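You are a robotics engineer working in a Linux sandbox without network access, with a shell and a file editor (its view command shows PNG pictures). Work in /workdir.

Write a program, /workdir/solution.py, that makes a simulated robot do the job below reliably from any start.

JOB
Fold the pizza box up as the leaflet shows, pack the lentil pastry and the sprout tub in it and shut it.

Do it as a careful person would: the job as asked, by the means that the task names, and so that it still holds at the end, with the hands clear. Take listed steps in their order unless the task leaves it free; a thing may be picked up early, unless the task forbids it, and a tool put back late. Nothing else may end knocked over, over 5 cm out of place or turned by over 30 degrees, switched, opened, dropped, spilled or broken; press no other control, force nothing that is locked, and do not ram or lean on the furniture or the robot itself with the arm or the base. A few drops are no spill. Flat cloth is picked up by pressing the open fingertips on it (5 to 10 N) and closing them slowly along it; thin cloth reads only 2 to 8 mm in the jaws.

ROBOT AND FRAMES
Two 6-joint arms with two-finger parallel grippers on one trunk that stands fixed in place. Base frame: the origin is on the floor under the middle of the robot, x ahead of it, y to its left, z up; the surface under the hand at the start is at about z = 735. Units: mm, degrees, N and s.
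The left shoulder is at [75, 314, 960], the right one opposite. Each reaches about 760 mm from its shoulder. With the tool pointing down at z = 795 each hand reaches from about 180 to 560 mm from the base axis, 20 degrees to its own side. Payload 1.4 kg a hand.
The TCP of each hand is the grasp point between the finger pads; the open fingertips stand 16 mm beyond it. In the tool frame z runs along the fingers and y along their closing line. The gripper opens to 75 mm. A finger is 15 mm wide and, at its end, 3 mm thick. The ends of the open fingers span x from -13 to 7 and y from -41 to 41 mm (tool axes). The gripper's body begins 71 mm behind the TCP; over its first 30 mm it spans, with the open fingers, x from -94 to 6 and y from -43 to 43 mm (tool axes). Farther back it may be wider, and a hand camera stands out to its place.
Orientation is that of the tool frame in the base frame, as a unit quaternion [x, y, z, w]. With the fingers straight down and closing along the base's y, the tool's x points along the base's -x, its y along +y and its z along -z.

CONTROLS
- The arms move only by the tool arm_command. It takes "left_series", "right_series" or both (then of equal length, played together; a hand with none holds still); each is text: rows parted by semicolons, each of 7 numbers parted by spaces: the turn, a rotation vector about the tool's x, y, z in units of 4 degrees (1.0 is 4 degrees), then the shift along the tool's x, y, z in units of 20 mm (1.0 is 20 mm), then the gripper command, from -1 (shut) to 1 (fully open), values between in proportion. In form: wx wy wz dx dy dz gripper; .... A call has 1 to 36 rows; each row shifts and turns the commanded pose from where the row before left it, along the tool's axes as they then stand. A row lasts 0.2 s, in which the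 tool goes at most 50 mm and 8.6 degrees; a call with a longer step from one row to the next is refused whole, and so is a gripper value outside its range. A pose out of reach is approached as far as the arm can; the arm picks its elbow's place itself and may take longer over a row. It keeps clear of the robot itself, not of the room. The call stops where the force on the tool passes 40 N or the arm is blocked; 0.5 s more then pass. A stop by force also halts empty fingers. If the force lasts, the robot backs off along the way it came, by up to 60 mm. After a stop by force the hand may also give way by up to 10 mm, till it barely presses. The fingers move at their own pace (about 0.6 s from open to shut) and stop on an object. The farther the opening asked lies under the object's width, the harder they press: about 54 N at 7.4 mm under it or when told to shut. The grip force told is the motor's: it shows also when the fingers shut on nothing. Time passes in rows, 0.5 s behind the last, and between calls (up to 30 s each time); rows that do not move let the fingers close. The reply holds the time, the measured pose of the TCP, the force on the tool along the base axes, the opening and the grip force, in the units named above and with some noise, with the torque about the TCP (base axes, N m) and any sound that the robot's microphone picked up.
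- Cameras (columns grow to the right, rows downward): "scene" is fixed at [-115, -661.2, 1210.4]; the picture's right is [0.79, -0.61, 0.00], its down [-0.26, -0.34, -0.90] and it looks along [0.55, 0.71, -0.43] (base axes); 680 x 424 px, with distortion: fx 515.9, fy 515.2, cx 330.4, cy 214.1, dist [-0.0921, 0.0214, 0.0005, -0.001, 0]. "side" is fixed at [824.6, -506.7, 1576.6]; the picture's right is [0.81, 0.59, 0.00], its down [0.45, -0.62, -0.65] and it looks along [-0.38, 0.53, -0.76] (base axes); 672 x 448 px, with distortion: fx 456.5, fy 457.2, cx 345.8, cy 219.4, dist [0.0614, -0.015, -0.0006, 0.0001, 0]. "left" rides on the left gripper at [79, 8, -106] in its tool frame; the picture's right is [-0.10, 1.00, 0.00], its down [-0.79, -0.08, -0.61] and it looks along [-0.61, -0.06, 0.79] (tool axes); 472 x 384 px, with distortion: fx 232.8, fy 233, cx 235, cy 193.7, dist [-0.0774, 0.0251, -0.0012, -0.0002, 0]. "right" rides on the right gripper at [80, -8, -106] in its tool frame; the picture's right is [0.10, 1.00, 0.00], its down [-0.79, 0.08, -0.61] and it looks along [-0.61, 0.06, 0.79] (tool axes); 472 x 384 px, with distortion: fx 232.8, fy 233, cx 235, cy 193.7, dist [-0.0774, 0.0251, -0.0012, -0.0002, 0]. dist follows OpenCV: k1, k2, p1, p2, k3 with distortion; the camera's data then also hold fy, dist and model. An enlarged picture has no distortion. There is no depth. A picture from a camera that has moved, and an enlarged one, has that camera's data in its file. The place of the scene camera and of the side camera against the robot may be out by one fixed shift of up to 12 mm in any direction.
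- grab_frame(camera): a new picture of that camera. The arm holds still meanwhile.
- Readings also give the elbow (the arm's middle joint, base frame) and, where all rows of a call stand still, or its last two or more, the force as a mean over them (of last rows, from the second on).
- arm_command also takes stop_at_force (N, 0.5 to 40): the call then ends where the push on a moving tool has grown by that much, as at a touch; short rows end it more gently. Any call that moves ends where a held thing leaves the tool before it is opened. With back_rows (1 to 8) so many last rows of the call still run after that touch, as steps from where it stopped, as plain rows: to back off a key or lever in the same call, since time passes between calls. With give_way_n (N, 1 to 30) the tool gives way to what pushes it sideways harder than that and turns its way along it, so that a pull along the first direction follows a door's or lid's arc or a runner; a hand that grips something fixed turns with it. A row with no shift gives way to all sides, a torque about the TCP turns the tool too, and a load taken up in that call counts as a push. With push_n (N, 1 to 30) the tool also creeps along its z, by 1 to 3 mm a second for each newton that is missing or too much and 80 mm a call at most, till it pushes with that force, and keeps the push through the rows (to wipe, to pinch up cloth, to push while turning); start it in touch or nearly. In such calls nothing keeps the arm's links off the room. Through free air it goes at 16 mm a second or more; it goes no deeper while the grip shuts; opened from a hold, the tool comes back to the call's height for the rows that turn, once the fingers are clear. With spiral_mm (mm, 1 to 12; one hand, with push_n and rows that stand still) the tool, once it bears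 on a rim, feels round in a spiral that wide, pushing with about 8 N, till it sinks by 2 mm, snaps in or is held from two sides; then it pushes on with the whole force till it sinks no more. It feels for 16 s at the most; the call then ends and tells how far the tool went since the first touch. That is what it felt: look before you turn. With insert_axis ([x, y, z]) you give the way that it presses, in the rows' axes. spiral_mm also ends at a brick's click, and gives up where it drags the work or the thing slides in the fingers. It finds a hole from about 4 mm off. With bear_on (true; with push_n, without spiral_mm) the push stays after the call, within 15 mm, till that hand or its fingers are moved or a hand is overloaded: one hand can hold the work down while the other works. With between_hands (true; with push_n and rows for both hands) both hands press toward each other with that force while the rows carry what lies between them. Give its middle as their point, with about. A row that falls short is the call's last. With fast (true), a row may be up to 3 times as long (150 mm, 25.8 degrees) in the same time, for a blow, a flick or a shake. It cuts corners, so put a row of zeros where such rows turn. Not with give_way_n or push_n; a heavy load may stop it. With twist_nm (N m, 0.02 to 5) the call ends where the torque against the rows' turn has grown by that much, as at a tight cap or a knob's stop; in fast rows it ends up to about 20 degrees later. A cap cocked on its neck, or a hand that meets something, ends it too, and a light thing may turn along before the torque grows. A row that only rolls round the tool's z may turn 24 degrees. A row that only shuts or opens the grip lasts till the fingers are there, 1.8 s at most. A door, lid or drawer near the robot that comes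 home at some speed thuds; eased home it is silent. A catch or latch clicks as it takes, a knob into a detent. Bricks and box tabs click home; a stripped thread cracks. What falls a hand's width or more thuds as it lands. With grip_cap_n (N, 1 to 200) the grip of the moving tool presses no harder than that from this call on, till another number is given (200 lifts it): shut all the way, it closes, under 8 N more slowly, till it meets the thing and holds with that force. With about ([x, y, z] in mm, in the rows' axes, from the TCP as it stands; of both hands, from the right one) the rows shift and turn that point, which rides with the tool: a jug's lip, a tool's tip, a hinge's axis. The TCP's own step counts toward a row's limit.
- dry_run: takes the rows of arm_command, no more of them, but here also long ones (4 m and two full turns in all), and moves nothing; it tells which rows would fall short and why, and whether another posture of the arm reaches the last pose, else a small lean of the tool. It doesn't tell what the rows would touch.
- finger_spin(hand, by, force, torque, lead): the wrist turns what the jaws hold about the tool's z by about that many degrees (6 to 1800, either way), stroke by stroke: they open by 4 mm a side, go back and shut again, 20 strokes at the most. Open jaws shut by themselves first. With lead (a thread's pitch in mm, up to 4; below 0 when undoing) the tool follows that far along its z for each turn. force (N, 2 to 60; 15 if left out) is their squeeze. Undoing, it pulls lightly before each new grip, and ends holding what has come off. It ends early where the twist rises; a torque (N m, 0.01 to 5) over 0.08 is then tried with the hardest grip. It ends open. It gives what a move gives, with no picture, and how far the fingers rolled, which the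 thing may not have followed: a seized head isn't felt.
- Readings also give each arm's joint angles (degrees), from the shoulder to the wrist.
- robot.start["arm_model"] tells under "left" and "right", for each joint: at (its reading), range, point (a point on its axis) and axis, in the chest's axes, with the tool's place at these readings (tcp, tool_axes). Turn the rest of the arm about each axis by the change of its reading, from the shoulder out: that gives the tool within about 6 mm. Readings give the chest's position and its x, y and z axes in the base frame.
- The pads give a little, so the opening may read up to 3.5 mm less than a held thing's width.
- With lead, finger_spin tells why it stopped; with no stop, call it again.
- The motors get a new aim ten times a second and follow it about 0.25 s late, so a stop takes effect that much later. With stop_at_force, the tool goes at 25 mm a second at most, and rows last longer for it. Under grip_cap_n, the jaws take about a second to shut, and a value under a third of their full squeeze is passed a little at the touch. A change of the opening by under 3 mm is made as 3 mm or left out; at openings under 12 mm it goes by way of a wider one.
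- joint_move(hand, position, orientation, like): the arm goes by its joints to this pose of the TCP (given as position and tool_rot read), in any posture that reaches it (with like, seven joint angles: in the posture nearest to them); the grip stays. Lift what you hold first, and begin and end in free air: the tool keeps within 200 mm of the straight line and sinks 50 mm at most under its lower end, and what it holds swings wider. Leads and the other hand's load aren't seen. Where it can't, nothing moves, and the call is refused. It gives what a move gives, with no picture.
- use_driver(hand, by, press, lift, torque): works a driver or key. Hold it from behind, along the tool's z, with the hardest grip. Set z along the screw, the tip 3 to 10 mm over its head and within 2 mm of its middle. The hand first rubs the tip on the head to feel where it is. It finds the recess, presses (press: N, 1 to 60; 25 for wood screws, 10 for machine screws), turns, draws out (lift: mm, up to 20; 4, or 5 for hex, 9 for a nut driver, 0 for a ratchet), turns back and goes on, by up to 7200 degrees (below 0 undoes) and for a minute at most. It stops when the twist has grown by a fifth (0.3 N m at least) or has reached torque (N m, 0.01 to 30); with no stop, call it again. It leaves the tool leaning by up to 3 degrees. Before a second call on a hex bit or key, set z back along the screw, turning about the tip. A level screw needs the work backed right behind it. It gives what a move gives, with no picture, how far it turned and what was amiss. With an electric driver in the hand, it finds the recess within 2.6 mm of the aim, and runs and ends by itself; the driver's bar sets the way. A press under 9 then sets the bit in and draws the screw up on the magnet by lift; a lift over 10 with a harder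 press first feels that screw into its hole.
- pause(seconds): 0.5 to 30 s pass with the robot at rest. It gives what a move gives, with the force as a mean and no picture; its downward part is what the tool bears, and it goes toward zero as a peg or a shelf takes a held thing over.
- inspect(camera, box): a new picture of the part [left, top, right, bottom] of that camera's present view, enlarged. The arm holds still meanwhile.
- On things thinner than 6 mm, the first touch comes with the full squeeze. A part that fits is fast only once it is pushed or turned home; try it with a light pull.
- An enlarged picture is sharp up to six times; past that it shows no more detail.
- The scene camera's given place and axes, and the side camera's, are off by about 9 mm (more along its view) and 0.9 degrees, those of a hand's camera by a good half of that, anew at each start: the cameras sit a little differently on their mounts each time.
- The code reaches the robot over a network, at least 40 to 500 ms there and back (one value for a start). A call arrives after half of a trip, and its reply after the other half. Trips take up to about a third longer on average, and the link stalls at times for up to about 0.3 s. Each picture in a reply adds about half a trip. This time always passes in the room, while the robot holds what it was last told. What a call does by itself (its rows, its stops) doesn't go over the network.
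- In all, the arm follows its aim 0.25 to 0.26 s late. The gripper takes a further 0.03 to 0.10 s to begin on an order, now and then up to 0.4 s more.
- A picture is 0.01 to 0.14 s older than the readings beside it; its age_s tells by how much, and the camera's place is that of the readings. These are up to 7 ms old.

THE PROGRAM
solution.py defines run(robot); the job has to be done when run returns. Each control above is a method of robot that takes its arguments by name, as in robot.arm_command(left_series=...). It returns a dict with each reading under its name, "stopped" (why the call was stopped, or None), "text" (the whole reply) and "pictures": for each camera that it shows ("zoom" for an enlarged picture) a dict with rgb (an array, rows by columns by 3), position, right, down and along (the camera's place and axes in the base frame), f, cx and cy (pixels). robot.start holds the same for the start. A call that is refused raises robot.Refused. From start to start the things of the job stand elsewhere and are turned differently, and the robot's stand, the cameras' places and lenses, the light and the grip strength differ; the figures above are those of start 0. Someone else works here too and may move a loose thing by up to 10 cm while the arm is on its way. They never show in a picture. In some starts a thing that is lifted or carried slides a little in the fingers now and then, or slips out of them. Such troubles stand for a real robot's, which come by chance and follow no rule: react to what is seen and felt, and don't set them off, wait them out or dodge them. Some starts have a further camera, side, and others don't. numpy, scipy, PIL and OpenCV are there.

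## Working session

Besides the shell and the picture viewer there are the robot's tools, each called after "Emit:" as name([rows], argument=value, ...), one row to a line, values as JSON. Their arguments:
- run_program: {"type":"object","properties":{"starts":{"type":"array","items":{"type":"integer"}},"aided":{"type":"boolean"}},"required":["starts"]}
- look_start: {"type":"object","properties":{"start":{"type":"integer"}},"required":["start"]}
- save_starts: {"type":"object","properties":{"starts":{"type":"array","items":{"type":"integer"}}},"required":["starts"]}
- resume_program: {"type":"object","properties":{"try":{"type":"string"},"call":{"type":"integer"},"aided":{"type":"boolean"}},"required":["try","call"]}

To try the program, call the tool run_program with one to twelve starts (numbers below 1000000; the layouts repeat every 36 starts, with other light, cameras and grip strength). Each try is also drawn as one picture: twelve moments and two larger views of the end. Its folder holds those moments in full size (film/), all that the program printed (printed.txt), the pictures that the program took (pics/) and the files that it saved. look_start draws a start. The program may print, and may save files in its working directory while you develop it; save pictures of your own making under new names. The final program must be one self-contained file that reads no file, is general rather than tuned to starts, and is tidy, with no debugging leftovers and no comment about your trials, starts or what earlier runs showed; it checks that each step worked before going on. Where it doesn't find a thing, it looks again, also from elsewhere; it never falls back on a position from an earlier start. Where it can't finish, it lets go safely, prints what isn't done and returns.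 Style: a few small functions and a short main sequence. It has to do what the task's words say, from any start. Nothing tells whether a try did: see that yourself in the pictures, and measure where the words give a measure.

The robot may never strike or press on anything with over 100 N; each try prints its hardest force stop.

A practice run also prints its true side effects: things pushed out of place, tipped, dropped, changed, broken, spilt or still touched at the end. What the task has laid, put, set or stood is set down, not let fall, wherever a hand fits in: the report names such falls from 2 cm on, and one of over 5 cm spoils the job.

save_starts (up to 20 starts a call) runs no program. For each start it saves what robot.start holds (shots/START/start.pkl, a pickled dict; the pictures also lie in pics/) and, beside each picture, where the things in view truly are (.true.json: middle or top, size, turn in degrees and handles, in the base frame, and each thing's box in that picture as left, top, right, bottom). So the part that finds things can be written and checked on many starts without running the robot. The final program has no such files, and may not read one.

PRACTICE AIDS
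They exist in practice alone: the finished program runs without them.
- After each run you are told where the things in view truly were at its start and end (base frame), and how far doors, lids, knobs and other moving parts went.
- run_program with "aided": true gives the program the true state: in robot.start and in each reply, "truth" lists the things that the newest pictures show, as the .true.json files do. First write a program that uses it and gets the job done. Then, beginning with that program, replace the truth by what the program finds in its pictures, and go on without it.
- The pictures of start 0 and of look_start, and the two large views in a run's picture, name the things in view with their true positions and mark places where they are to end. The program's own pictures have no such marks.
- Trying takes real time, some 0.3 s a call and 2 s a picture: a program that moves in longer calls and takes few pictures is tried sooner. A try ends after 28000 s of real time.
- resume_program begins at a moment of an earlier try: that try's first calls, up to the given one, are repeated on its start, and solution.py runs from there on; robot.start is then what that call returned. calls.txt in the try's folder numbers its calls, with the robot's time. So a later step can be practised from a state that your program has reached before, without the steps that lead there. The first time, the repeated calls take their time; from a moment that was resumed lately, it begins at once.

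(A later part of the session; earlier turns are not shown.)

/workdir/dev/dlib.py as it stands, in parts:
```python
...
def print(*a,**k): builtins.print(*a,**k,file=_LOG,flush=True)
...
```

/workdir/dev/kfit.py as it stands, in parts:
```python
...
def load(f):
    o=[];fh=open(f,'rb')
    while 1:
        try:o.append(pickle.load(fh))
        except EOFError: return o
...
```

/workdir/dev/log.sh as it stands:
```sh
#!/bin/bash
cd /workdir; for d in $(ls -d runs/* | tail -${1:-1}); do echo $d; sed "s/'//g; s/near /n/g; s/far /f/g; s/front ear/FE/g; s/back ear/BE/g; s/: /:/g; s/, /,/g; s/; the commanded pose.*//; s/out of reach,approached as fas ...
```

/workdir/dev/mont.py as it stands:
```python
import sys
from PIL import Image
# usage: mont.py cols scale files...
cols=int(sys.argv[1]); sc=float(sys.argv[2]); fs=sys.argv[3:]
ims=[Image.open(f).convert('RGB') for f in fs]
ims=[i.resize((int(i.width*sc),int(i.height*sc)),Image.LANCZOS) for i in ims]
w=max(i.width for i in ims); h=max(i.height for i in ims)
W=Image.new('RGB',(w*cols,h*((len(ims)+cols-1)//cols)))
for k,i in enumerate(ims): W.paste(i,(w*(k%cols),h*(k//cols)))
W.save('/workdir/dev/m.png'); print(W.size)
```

Emit:
resume_program(try="041_start32", call=50, aided=true)

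```text
start 32: the program ran to its end; ended at 254 s after 144 calls; force stops 8, the hardest at 42 N; side effects: none; picture: runs/057_start32/film.png
truly, at the start (base frame, mm): pizza box middle [417.0, -25.0, 736.0], turned 175.0 degrees; lentil pastry middle [325.0, 228.0, 749.0], turned -87.0 degrees; pizza box inside top [417.0, -26.0, 738.0], turned 175.0 degrees; sprout tub middle [452.0, 219.0, 752.0], turned -93.0 degrees; pizza box right back ear middle [297.0, -129.0, 736.0], turned to 0.0 degrees (shut 90.0, open 0.0); pizza box right side middle [307.0, -14.0, 736.0], turned to 0.0 degrees (shut 90.0, open 0.0); pizza box back wall middle [407.0, -140.0, 736.0], turned to -0.0 degrees (shut 90.0, open 0.0); pizza box right lid wing middle [296.0, -244.0, 736.0], turned to 0.0 degrees (shut 90.0, open 0.0); pizza box right front ear middle [318.0, 102.0, 736.0], turned to -0.0 degrees (shut 90.0, open 0.0); pizza box inner wall middle [433.0, 145.0, 736.0], turned to 0.0 degrees (shut 90.0, open 0.0); pizza box lid middle [396.0, -250.0, 736.0], turned to 0.0 degrees (shut 90.0, open 0.0); pizza box front wall middle [428.0, 91.0, 736.0], turned to -0.0 degrees (shut 90.0, open 0.0); pizza box wall top middle [431.0, 118.0, 736.0], turned to -0.0 degrees (shut 90.0, open 0.0); pizza box left back ear middle [517.0, -150.0, 736.0], turned to 0.0 degrees (shut 90.0, open 0.0); pizza box left side middle [528.0, -35.0, 736.0], turned to 0.0 degrees (shut 90.0, open 0.0); pizza box left lid wing middle [496.0, -263.0, 736.0], turned to 0.0 degrees (shut 90.0, open 0.0)
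truly, at the end (base frame, mm): pizza box middle [378.0, -62.0, 736.0], turned 180.0 degrees; lentil pastry middle [325.0, 228.0, 749.0], turned -87.0 degrees; pizza box inside top [378.0, -64.0, 738.0], turned 180.0 degrees; sprout tub middle [452.0, 219.0, 752.0], turned -93.0 degrees; pizza box left side middle [470.0, -63.0, 760.0], turned to 78.0 degrees (shut 90.0, open 0.0); pizza box left back ear middle [469.0, -178.0, 760.0], turned to -1.3 degrees (shut 90.0, open 0.0); pizza box back wall middle [377.0, -178.0, 737.0], turned to 0.0 degrees (shut 90.0, open 0.0); pizza box left front ear middle [471.0, 55.0, 760.0], turned to -1.3 degrees (shut 90.0, open 0.0); pizza box front wall middle [379.0, 54.0, 737.0], turned to 0.1 degrees (shut 90.0, open 0.0); pizza box right side middle [286.0, -61.0, 760.0], turned to 77.8 degrees (shut 90.0, open 0.0); pizza box wall top middle [379.0, 81.0, 737.0], turned to 0.3 degrees (shut 90.0, open 0.0); pizza box right back ear middle [285.0, -176.0, 760.0], turned to -1.2 degrees (shut 90.0, open 0.0); pizza box inner wall middle [379.0, 108.0, 737.0], turned to -0.0 degrees (shut 90.0, open 0.0); pizza box right front ear middle [287.0, 56.0, 760.0], turned to -1.1 degrees (shut 90.0, open 0.0); pizza box left lid wing middle [477.0, -292.0, 737.0], turned to 0.4 degrees (shut 90.0, open 0.0); pizza box lid middle [376.0, -288.0, 737.0], turned to -0.0 degrees (shut 90.0, open 0.0)
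truly, parts that move: pizza box right back ear turns from 90 (shut) to 0 (open) degrees: 0 at the start, -2.2 to 0.2 on the way, -1.2 at the end; pizza box right side turns from 90 (shut) to 0 (open) degrees: 0 at the start, 0 to 135.5 on the way, 77.8 at the end; pizza box back wall turns from 90 (shut) to 0 (open) degrees: -0 at the start, -0.2 to 0.4 on the way, 0 at the end; pizza box right lid wing turns from 90 (shut) to 0 (open) degrees: 0 at the start, 0 to 0.3 on the way, 0.3 at the end; pizza box right front ear turns from 90 (shut) to 0 (open) degrees: -0 at the start, -2.2 to 0.3 on the way, -1.1 at the end; pizza box inner wall turns from 90 (shut) to 0 (open) degrees: 0 at the start, 0 to 0 on the way, -0 at the end; pizza box lid turns from 90 (shut) to 0 (open) degrees: 0 at the start, -0.4 to 0.1 on the way, -0 at the end; pizza box front wall turns from 90 (shut) to 0 (open) degrees: -0 at the start, -0 to 0.5 on the way, 0.1 at the end
```

```bash
cd /workdir && dev/log.sh 1 100
```

```text
runs/057_start32

start [382,-52,-2,737,0] {}
nright side 1 along -20 lean 0 22.749847987237388
 planted e 88.8 at -16.9 -1.7| +4 +11 -14 o 74.9 g 0.2 F [1 0 25] 
 # 12 stopped in row 4 (right hand):the force on the tool passed its limit at 40 N (the readings are
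 closed e 87.9 at -17.3 1.3| +0 +0 +0 o 66.6 g 0.2 F [2 3 4] stopped in row 4 (right hand):the force
 tilted e 115.5 at -15.1 -0.2| -5 -19 -18 o 44.6 g 0.0 F [-1 0 24]  {} {}
 # 17 stopped in row 1 (right hand):the force on the tool passed its limit at 40 N (the readings are
 closed e 87.9 at -15.1 0.9| +0 +0 +0 o 69.5 g 0.7 F [-0 -2 10] stopped in row 1 (right hand):the fo
 tilted e 116.2 at -11.5 -1.4| -6 -24 -17 o 50.0 g 0.2 F [-1 -2 28]  [379,-53,-1,736,0] {} {}
 closed e 89.2 at -9.5 -5.6| +3 +8 -10 o 64.8 g 10.2 F [5 -3 32] 
 tilted e 115.9 at -11.0 -1.2| -5 -24 -17 o 43.6 g 0.1 F [-2 -3 28]  {near:4} {}
 closed e 90.3 at -9.2 -5.6| +2 +5 -10 o 64.4 g 11.0 F [6 -3 31] 
 tilted e 117.4 at -11.6 -2.1| -7 -32 -20 o 60.8 g 9.8 F [-3 -4 31]  {near:41} {near:16}
 # 32 stopped in row 3 (right hand):the force on the tool passed its limit at 41 N (the readings are
 over e 97.0 at -7.3 0.3| +0 +0 +0 o 60.5 g 0.2 F [1 -4 15] stopped in row 3 (right hand):the force  [377,-54,-1,736,0] {}
 rest [382,-55,-1,736,0] {}
nright side 1 along -20 lean 0 22.78917050387274
 planted e 89.0 at -19.1 -3.5| +3 +12 -12 o 74.5 g 0.1 F [1 -3 30] 
 # 42 stopped in row 2 (right hand):the force on the tool passed its limit at 40 N (the readings are
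 closed e 87.9 at -21.5 1.0| +0 +0 +0 o 71.3 g 0.0 F [0 0 8] stopped in row 2 (right hand):the force
 tilted e 116.7 at -14.7 -2.2| -6 -25 -19 o 56.9 g 8.3 F [-1 -2 30]  {near:57} {near:26}
 # 47 stopped in row 1 (right hand):the force on the tool passed its limit at 40 N (the readings are
 closed e 88.0 at -16.0 0.4| +0 +0 +0 o 68.4 g 0.9 F [0 -1 13] stopped in row 1 (right hand):the for
 tilted e 117.0 at -12.5 -3.4| -6 -27 -18 o 52.9 g 6.4 F [-2 -3 30]  [380,-56,-1,736,0] {near:65}
 # 50 stopped in row 4 (right hand):the force on the tool passed its limit at 42 N (the readings are {near:30}
 closed e 89.1 at -11.4 -5.7| +3 +10 -11 o 58.7 g 6.7 F [2 -3 36] 
 # 53 stopped in row 3 (right hand):the force on the tool passed its limit at 42 N (the readings are
 squeezed e 92.4 at -16.9 0.1| +0 +0 +0 o 64.1 g 0.1 F [3 -2 14] stopped in row 3 (right hand):the f
 tilted e 116.8 at -11.3 -1.8| -6 -29 -20 o 49.7 g 8.2 F [-4 -4 32]  [381,-60,-1,736,0] {near:65}
 # 56 stopped in row 4 (right hand):the force on the tool passed its limit at 42 N (the readings are [382,-62,-1,736,0] {near:32}
 closed e 89.1 at -9.0 -5.7| +3 +7 -11 o 55.4 g 4.5 F [1 -1 33] 
 squeezed e 92.0 at -9.3 -5.5| +0 -4 -10 o 45.0 g 7.0 F [-1 1 36] 
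 squeezed e 92.0 at -9.2 -5.4| -0 -4 -10 o 31.3 g 2.9 F [4 1 34] 
 squeezed e 91.8 at -9.7 -5.4| -1 -5 -10 o 17.3 g 3.2 F [3 0 33] 
 over e 118.8 at -11.3 -1.1| -9 -37 -26 o 11.9 g 6.4 F [-3 -2 28]  {near:120}
 rest {near:61}
nright side 1 along -20 lean 0 23.63961859566426
 half e 119.2 at -42.1 -0.3| -5 -24 -22 o 38.5 g 0.1 F [2 0 21]  [378,-61,-1,736,0] {near:120}
 top e 113.9 at -9.2 9.6| -7 -28 -20 o 23.8 g 4.0 F [-3 -2 20] 
 inner e 113.9 at -30.9 -0.1| -7 -29 -17 o 23.8 g 4.0 F [-3 -2 20]  {near:136,nFE:-2,nBE:-2}
 rest {near:78}
fright side -1 along -20 lean 0 12.925410341513777
 planted e 87.5 at -20.6 -2.5| -0 -3 -20 o 74.5 g 0.1 F [1 -0 25] 
 closed e 87.4 at -21.8 -3.4| -1 -3 -20 o 67.0 g 6.0 F [5 1 26] 
 tilted e 114.6 at -21.2 -2.8| -8 -34 -23 o 46.8 g 0.0 F [0 -1 25]  [380,-62,-1,736,0] {far:13} {}
 closed e 87.9 at -18.9 -3.3| -1 -5 -20 o 62.6 g 11.0 F [4 2 26] 
 tilted e 115.8 at -22.1 -3.2| -10 -41 -25 o 57.2 g 6.4 F [1 -1 26]  {far:53} {far:17}
 closed e 88.3 at -18.9 -3.4| -2 -8 -20 o 61.9 g 11.1 F [1 0 26] 
 tilted e 116.1 at -19.5 -2.8| -10 -42 -26 o 53.6 g 8.1 F [4 0 24]  {far:55} {far:24}
 closed e 88.7 at -16.1 -3.4| -2 -8 -20 o 56.5 g 12.1 F [5 1 25] 
 tilted e 117.0 at -15.3 -2.9| -11 -46 -26 o 46.8 g 7.2 F [2 -2 21]  {far:60} [378,-62,0,736,0] {far:28}
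 over e 121.8 at -16.5 -3.2| -16 -65 -34 o 49.3 g 7.0 F [9 -2 20]  [376,-61,0,736,0] {far:49}
 rest {far:28}
fright side -1 along -20 lean 0 14.355492999015262
 planted e 87.4 at -29.1 -3.2| -0 +1 -19 o 74.5 g 0.1 F [-1 -0 27] 
 closed e 87.3 at -30.1 -4.7| -0 -1 -19 o 67.7 g 9.5 F [3 -0 30] 
 tilted e 114.7 at -31.2 -5.0| -8 -34 -21 o 50.4 g 3.4 F [-2 -2 27]  {far:80} {far:39}
 closed e 87.2 at -28.2 -4.6| -0 -1 -19 o 58.0 g 1.4 F [3 2 30] 
 squeezed e 89.5 at -29.7 -5.6| -2 -10 -17 o 44.3 g 1.5 F [2 2 30] 
 squeezed e 89.8 at -29.9 -5.5| -3 -12 -17 o 30.2 g 1.9 F [2 1 27] 
 over e 116.1 at -31.4 -5.9| -10 -39 -25 o 18.7 g 6.6 F [-1 -3 26]  {far:126}
 rest {far:62}
fright side -1 along -20 lean 0 14.355492999015262
 half e 115.7 at -47.7 -2.4| -8 -32 -19 o 43.9 g 0.0 F [0 -1 23]  [379,-62,-1,736,0] {far:112}
 top e 108.6 at -12.6 7.8| -9 -33 -21 o 29.5 g 3.7 F [0 1 19] 
 inner e 108.6 at -40.6 -1.6| -9 -34 -17 o 29.5 g 3.7 F [0 1 19]  {far:136,fFE:-2,fBE:-2}
 rest {far:78}
walls {}
SAVED walls call 194
```

```bash
cd /workdir && python3 - <<'E'
import pickle,numpy as np
for n in range(0,36):
    P=pickle.load(open(f'shots/{n}/start.pkl','rb'))['pictures']
    print(n,*[(c[:2],*np.int32(np.round(np.array(P[c]['position'])/10)).tolist(),round(P[c]['f'])) for c in ('scene','side') if c in P],end=' | ' if n%2==0 else '\n')
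E
python3 dev/mont.py 6 0.33 $(for n in 1 3 5 8 10 13 15 18 20 23 26 29 31 32 33 34 35 2; do echo shots/$n/pics/*scene.png; done)
```

```text
0 ('sc', -12, -66, 121, 516) ('si', 82, -51, 158, 456) | 1 ('sc', 44, -98, 117, 453) ('si', 17, -89, 182, 605)
2 ('sc', -20, -78, 109, 535) ('si', -71, -102, 174, 605) | 3 ('sc', -28, -101, 133, 535) ('si', 85, -44, 153, 434)
4 ('sc', -1, -77, 126, 530) ('si', 91, 27, 168, 605) | 5 ('sc', 0, -82, 125, 484) ('si', -8, -131, 191, 605)
6 ('sc', 30, -86, 115, 472) ('si', 90, 42, 156, 605) | 7 ('sc', 28, -90, 121, 452) ('si', -6, -119, 204, 605)
8 ('sc', 91, -78, 122, 535) ('si', 18, 10, 183, 471) | 9 ('sc', 7, -106, 114, 535) ('si', -30, 24, 139, 605)
10 ('sc', -2, -81, 109, 535) ('si', 19, -73, 190, 605) | 11 ('sc', -44, -97, 132, 535) ('si', 88, 23, 162, 602)
12 ('sc', -16, -105, 136, 535) ('si', 97, -30, 165, 469) | 13 ('sc', 11, -102, 109, 510) ('si', -22, -118, 205, 605)
14 ('sc', 1, -85, 123, 535) ('si', 75, 23, 162, 603) | 15 ('sc', 28, -124, 115, 535) ('si', 52, -76, 141, 440)
16 ('sc', 33, -93, 108, 529) ('si', 28, -58, 162, 464) | 17 ('sc', 16, -94, 107, 535) ('si', 89, 3, 161, 573)
18 ('sc', 28, -98, 114, 493) ('si', -5, -145, 174, 605) | 19 ('sc', -15, -129, 125, 535) ('si', -11, -147, 184, 605)
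20 ('sc', 21, -103, 111, 506) ('si', 0, -102, 172, 605) | 21 ('sc', 38, -88, 113, 471) ('si', 91, -38, 153, 432)
22 ('sc', 8, -95, 116, 487) ('si', -9, -95, 173, 605) | 23 ('sc', -5, -83, 120, 533) ('si', -44, -105, 196, 605)
24 ('sc', -14, -112, 126, 535) ('si', -90, -132, 209, 605) | 25 ('sc', -13, -74, 124, 535) ('si', -64, -105, 176, 605)
26 ('sc', 0, -91, 107, 535) ('si', 9, -101, 172, 605) | 27 ('sc', -41, -86, 138, 535) ('si', 46, -78, 141, 477)
28 ('sc', -11, -79, 111, 535) ('si', 83, -46, 152, 414) | 29 ('sc', -12, -86, 122, 530) ('si', 69, -59, 165, 414)
30 ('sc', -12, -69, 108, 535) ('si', 73, -68, 144, 456) | 31 ('sc', -2, -79, 123, 484) ('si', -47, -156, 218, 605)
32 ('sc', 70, -81, 121, 492) ('si', -22, -88, 159, 605) | 33 ('sc', 26, -127, 120, 535) ('si', 14, -69, 153, 444)
34 ('sc', -1, -81, 109, 535) ('si', 87, 19, 154, 604) | 35 ('sc', -11, -82, 127, 525) ('si', 24, -61, 170, 461)
(1344, 417)
```

View /workdir/dev/m.png

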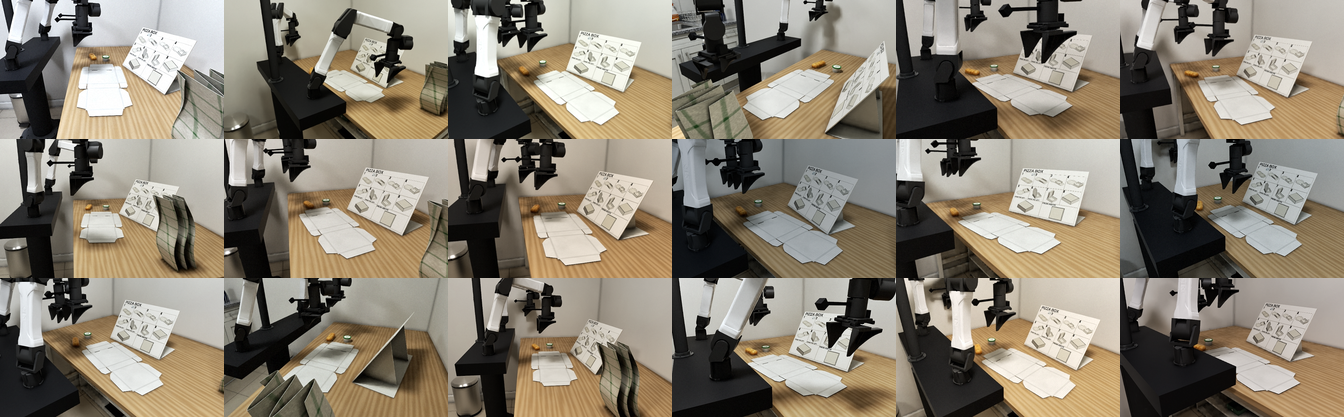

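```bash
cd /workdir; ls; wc -l src/* dev/*.py dev/*.sh | tail -80
```

```text
__pycache__
dev
pics
runs
shots
solution.py
src
start0
    99 src/a_geo.py
    57 src/b_kin.py
    92 src/c_belief.py
    53 src/d_vision.py
   116 src/e_fit.py
   137 src/f_rig.py
    31 src/g_room.py
    46 src/h_fold.py
    20 dev/capfit.py
   117 dev/dlib.py
    22 dev/e1.py
    23 dev/e10.py
    34 dev/e11.py
    10 dev/e12.py
    14 dev/e13.py
    16 dev/e14.py
     9 dev/e15.py
     5 dev/e16.py
     8 dev/e17.py
    11 dev/e18.py
     3 dev/e19.py
    20 dev/e2.py
     5 dev/e20.py
    16 dev/e21.py
     4 dev/e22.py
     6 dev/e23.py
     5 dev/e24.py
     2 dev/e25.py
     3 dev/e26.py
    14 dev/e3.py
    17 dev/e4.py
    15 dev/e5.py
    19 dev/e6.py
    27 dev/e7.py
    25 dev/e8.py
    44 dev/e9.py
     9 dev/face.py
    39 dev/fkfit.py
    21 dev/fric.py
    21 dev/geo.py
    25 dev/k1.py
    21 dev/kfit.py
    15 dev/kfit2.py
    21 dev/kfit3.py
    13 dev/lay.py
    18 dev/lay2.py
    21 dev/lib0.py
     6 dev/lib1.py
    43 dev/mock.py
    10 dev/mont.py
    56 dev/p1.py
    29 dev/p2.py
    15 dev/p3.py
    26 dev/p4.py
    22 dev/p5.py
    72 dev/p6.py
    42 dev/pinch.py
    18 dev/probe.py
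    29 dev/probefit.py
    51 dev/q1.py
    60 dev/q2.py
    31 dev/q3.py
    39 dev/q4.py
    13 dev/reach1.py
    18 dev/rect.py
     5 dev/st.py
     2 dev/state.py
    13 dev/summ.py
    16 dev/t1.py
    38 dev/t2.py
    29 dev/t3.py
    24 dev/t4.py
    15 dev/top.py
    76 dev/v0.py
     6 dev/zz.py
     3 dev/go.sh
     2 dev/log.sh
     3 dev/mk.sh
  2181 total
```

```bash
cd /workdir; cat src/a_geo.py src/b_kin.py src/c_belief.py
```

```text
import cv2
import numpy as np
from scipy.ndimage import map_coordinates
from scipy.spatial.transform import Rotation

X, Y, Z = np.eye(3)
HANDS = ("left", "right")
OTHER = {"left": "right", "right": "left"}


# ---------------------------------------------------------------- geometry

def unit(v):
    v = np.asarray(v, float)
    return v / np.linalg.norm(v, axis=-1, keepdims=True)


def turn(axis, degrees):
    return Rotation.from_rotvec(unit(axis) * np.radians(degrees)).as_matrix()


def rotvec(R):
    return np.degrees(Rotation.from_matrix(R).as_rotvec())


def from_rotvec(degrees):
    return Rotation.from_rotvec(np.radians(degrees)).as_matrix()


def pose(R=np.eye(3), p=(0, 0, 0)):
    T = np.eye(4)
    T[:3, :3], T[:3, 3] = R, p
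    return T


def inv(T):
    return pose(T[:3, :3].T, -T[:3, :3].T @ T[:3, 3])


def apply(T, points):
    return np.asarray(points, float) @ T[:3, :3].T + T[:3, 3]


def about(point, R):
    return pose(R, point - R @ np.asarray(point, float))


# ---------------------------------------------------------------- the blank
# Box frame: origin under the middle of the base, x to the far side wall, y to the front wall.

CARD = 2.8
SIDE_X, END_Y, EAR_Y, WALL = 86.5, 91.5, 88.3, 48.2
WING_X, WING, LID, FLAP = 82.0, 40.0, 173.0, 39.8
NEAR, FAR = -1, 1
SIDE = {NEAR: "near", FAR: "far"}


def blank_panels():
    """name -> parent, a point on its crease, the way it extends from there, its flat outline."""
    def both(half):
        return half + [(-x, y) for x, y in half[::-1]]

    top, lid = END_Y + WALL, -END_Y - WALL
    panels = {
        "base": (None, (0, 0), Y, both([(SIDE_X, -END_Y), (SIDE_X, END_Y)])),
        "front": ("base", (0, END_Y), Y, both([(87.7, END_Y), (87.7, top)])),
        "top": ("front", (0, top), Y, both([(84.3, top), (84.3, 146.4)])),
        "inner": ("top", (0, 146.4), Y, both([(84.3, 146.4), (81.5, 191.7), (66, 191.7), (63.5, 194.3),
                                              (33, 194.3), (30.5, 191.7)])),
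        "back": ("base", (0, -END_Y), -Y, both([(87.3, -END_Y), (87.3, lid)])),
        "lid": ("back", (0, lid), -Y, both([(83.3, lid), (83.3, lid - LID)])),
        "flap": ("lid", (0, lid - LID), -Y, both([(77, lid - LID), (65.5, lid - LID - FLAP)])),
    }
    for s, side in SIDE.items():
        def mirrored(outline):
            return [(s * x, y) for x, y in outline]

        edge = SIDE_X + WALL
        panels[side] = ("base", (s * SIDE_X, 0), s * X,
                        mirrored([(SIDE_X, -EAR_Y), (edge, -EAR_Y), (edge, EAR_Y), (SIDE_X, EAR_Y)]))
        for e, end, tip in ((1, "front", 147.2), (-1, "back", 142.7)):
            outline = [(132.7, EAR_Y), (132.7, tip - 20), (122.5, tip), (90.2, tip), (90.2, EAR_Y)]
            panels[f"{side} {end} ear"] = (side, (0, e * EAR_Y), e * Y, mirrored([(x, e * y) for x, y in outline]))
        panels[f"{side} wing"] = ("lid", (s * WING_X, 0), s * X, mirrored([
            (WING_X, -305.5), (122.2, -290.7), (122.2, -189.6), (114.5, -174), (106.5, -161.5), (98.5, -153),
            (89.5, -147.3), (WING_X, -146)]))
    return panels


PANELS = blank_panels()


def panel_poses(angles):
    """Where each panel's flat outline goes, in the box frame, when the creases stand at these angles."""
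    poses = {"base": np.eye(4)}
    for name, (parent, point, way, _) in PANELS.items():
        if parent:
            poses[name] = poses[parent] @ about((*point, CARD / 2), turn(np.cross(way, Z), angles.get(name, 0)))
    return poses


# ---------------------------------------------------------------- the arms' geometry

TABLE = 735.0
LIMITS = np.array([[-148, 173], [-88, 118], [2, 175], [-88, 88], [2, 178], [-118, 118]], float)
UPPER_ARM, FOREARM, WRIST, TCP = 264.0, np.array([-60.0, 0, 245]), 74.0, np.array([44.0, 0, 166.3])
STIFFNESS = np.array([3500, 6200, 6200, 400, 280, 150])  # N mm per degree
OPEN = 75.0
MOUNT = {"left": pose(turn(Z, 95.6) @ turn(X, -37.74), (79.5, 7.8, -107.4)),
         "right": pose(turn(Z, 84.4) @ turn(X, -37.74), (79.5, -7.8, -105.8))}


def arm_base(hand):
    sign = 1 if hand == "right" else -1
    return sign, np.array([60.0, -300 * sign, 960])


def arm_frames(hand, q):
    """The frames of the six joints and of the tool."""
    sign, base = arm_base(hand)
    links = [pose(turn(Z, sign * q[0]), base), pose(turn(Y, q[1]), 20 * X), pose(turn(Y, q[2]), UPPER_ARM * Z),
             pose(turn(Y, q[3]), FOREARM), pose(turn(X, sign * (q[4] - 90)), WRIST * Z),
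             pose(turn(Z, sign * q[5])), pose(p=TCP)]
    for i in range(1, len(links)):
        links[i] = links[i - 1] @ links[i]
    return links


def arm_joints(hand, tool):
    """The joint angles for a tool pose, and the room (degrees) left to their limits: below 0 is out of reach."""
    sign, base = arm_base(hand)
    wrist = apply(tool, -TCP) - base
    heading = np.degrees(np.arctan2(wrist[1], wrist[0]))
    R = turn(Z, -heading) @ tool[:3, :3]
    pitch, lean, roll = np.arctan2(R[0, 2], R[2, 2]), -np.arcsin(np.clip(R[1, 2], -1, 1)), np.arctan2(R[1, 0], R[1, 1])
    out, up = np.hypot(*wrist[:2]) - 20 - WRIST * np.sin(pitch), wrist[2] - WRIST * np.cos(pitch)
    fore = np.linalg.norm(FOREARM)
    cosine = (out ** 2 + up ** 2 - UPPER_ARM ** 2 - fore ** 2) / (2 * UPPER_ARM * fore)
    bend = np.arccos(np.clip(cosine, -1, 1))
    shoulder = np.arctan2(out, up) - np.arctan2(fore * np.sin(bend), UPPER_ARM + fore * np.cos(bend))
    elbow = bend + np.arctan2(-FOREARM[0], FOREARM[2])
    q = np.degrees([0, shoulder, elbow, pitch % (2 * np.pi) - shoulder - elbow, sign * lean, sign * roll])
    q += [sign * heading, 0, 0, 0, 90, 0]
    stretch = (0.97 - cosine) * 100
    return q, min((q - LIMITS[:, 0]).min(), (LIMITS[:, 1] - q).min(), stretch)


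def tool_pose(reply, hand):
    return pose(Rotation.from_quat(reply[hand + "_tool_rot"]).as_matrix(), reply[hand + "_position"])


def bearing(hand, T, point, force):
    """The pose to tell the soft arm so that it stands at T and pushes with this force at that point of the tool."""
    q = arm_joints(hand, T)[0]
    levers = [apply(arm_frames(hand, q + d * 0.01)[-1], point) - apply(T, point) for d in np.eye(6)]
    return arm_frames(hand, q + np.degrees(np.dot(levers, force) / 0.01) / STIFFNESS)[-1]


# ---------------------------------------------------------------- what is known, and how well

CREASES = [name for name in PANELS if name != "base"]
SLACK = np.array([1.0, 1.0, 1.0, 0.3, 0.3, 0.3])


def nudge(x):
    return pose(from_rotvec(x[3:]), x[:3])


class Belief:
    """A Kalman filter over the box, its creases, the arms' reading errors and the cameras' mounts."""

    def __init__(self):
        spreads = {"box": [30, 30, 10], "creases": [0.05] * len(CREASES)}
        for camera in ("scene", "side"):
            spreads[camera] = [9, 9, 9, 0.8, 0.8, 0.8]
        for hand in HANDS:
            spreads[hand + " joints"] = [1.2, 1.5, 2, 3, 2, 3]
            spreads[hand + " base"] = [10, 8, 8]
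            spreads[hand + " slack"] = SLACK
            spreads[hand + " mount"] = [5, 4, 5, 0.5, 0.5, 0.5]
        ends = np.cumsum([len(s) for s in spreads.values()])
        self.at = {name: np.arange(end - len(s), end) for (name, s), end in zip(spreads.items(), ends)}
        self.at.update({name: self.at["creases"][i:i + 1] for i, name in enumerate(CREASES)})
        self.x = np.zeros(ends[-1])
        self.P = np.diag(np.concatenate(list(spreads.values())) ** 2.0)

    def __getitem__(self, name):
        return self.x[self.at[name]]

    def expect(self, name, value, spread):
        """Forget what was known of this part and take it to be `value`, give or take `spread`."""
        i = self.at[name]
        self.x[i] = value
        self.P[i, :] = self.P[:, i] = 0
        self.P[i, i] = np.square(spread)

    def loosen(self, name, spread):
        i = self.at[name]
        self.P[i, i] += np.square(spread)

    def spread(self, name):
        return np.sqrt(np.diag(self.P)[self.at[name]])

    def box(self):
        x, y, yaw = self["box"]
        return pose(turn(Z, yaw), (x, y, TABLE))

    def angles(self):
        return dict(zip(CREASES, self["creases"]))

    def tool(self, hand, read):
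        """Where the tool truly is when it reads like this."""
        q = arm_joints(hand, read)[0]
        T = arm_frames(hand, q + self[hand + " joints"])[-1]
        slack = self[hand + " slack"]
        return pose(from_rotvec(slack[3:]) @ T[:3, :3], T[:3, 3] + self[hand + " base"] + slack[:3])

    def reading(self, hand, tool):
        """What the tool has to read to be truly at this pose, and the room to the joints' limits there."""
        slack = self[hand + " slack"]
        T = pose(from_rotvec(-slack[3:]) @ tool[:3, :3], tool[:3, 3] - self[hand + " base"] - slack[:3])
        q, room = arm_joints(hand, T)
        read = arm_frames(hand, q - self[hand + " joints"])[-1]
        return read, min(room, arm_joints(hand, read)[1])

    def camera(self, view):
        if view.name not in HANDS:
            return view.pose @ nudge(self[view.name])
        return self.tool(view.name, view.pose @ inv(MOUNT[view.name])) @ self.mount(view.name)

    def mount(self, hand):
        return MOUNT[hand] @ nudge(self[hand + " mount"])

    def slopes(self, f, names):
        """The slopes of f() along the named parts of the state."""
        here = f()
        J = np.zeros((len(here), len(self.x)))
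        for i in np.concatenate([self.at[name] for name in names]):
            self.x[i] += 0.01
            J[:, i] = (f() - here) / 0.01
            self.x[i] -= 0.01
        return J

    def correct(self, J, miss, noise):
        K = self.P @ J.T @ np.linalg.inv(J @ self.P @ J.T + np.eye(len(miss)) * np.square(noise))
        self.x += K @ miss
        self.P -= K @ J @ self.P
        self.P = (self.P + self.P.T) / 2
```

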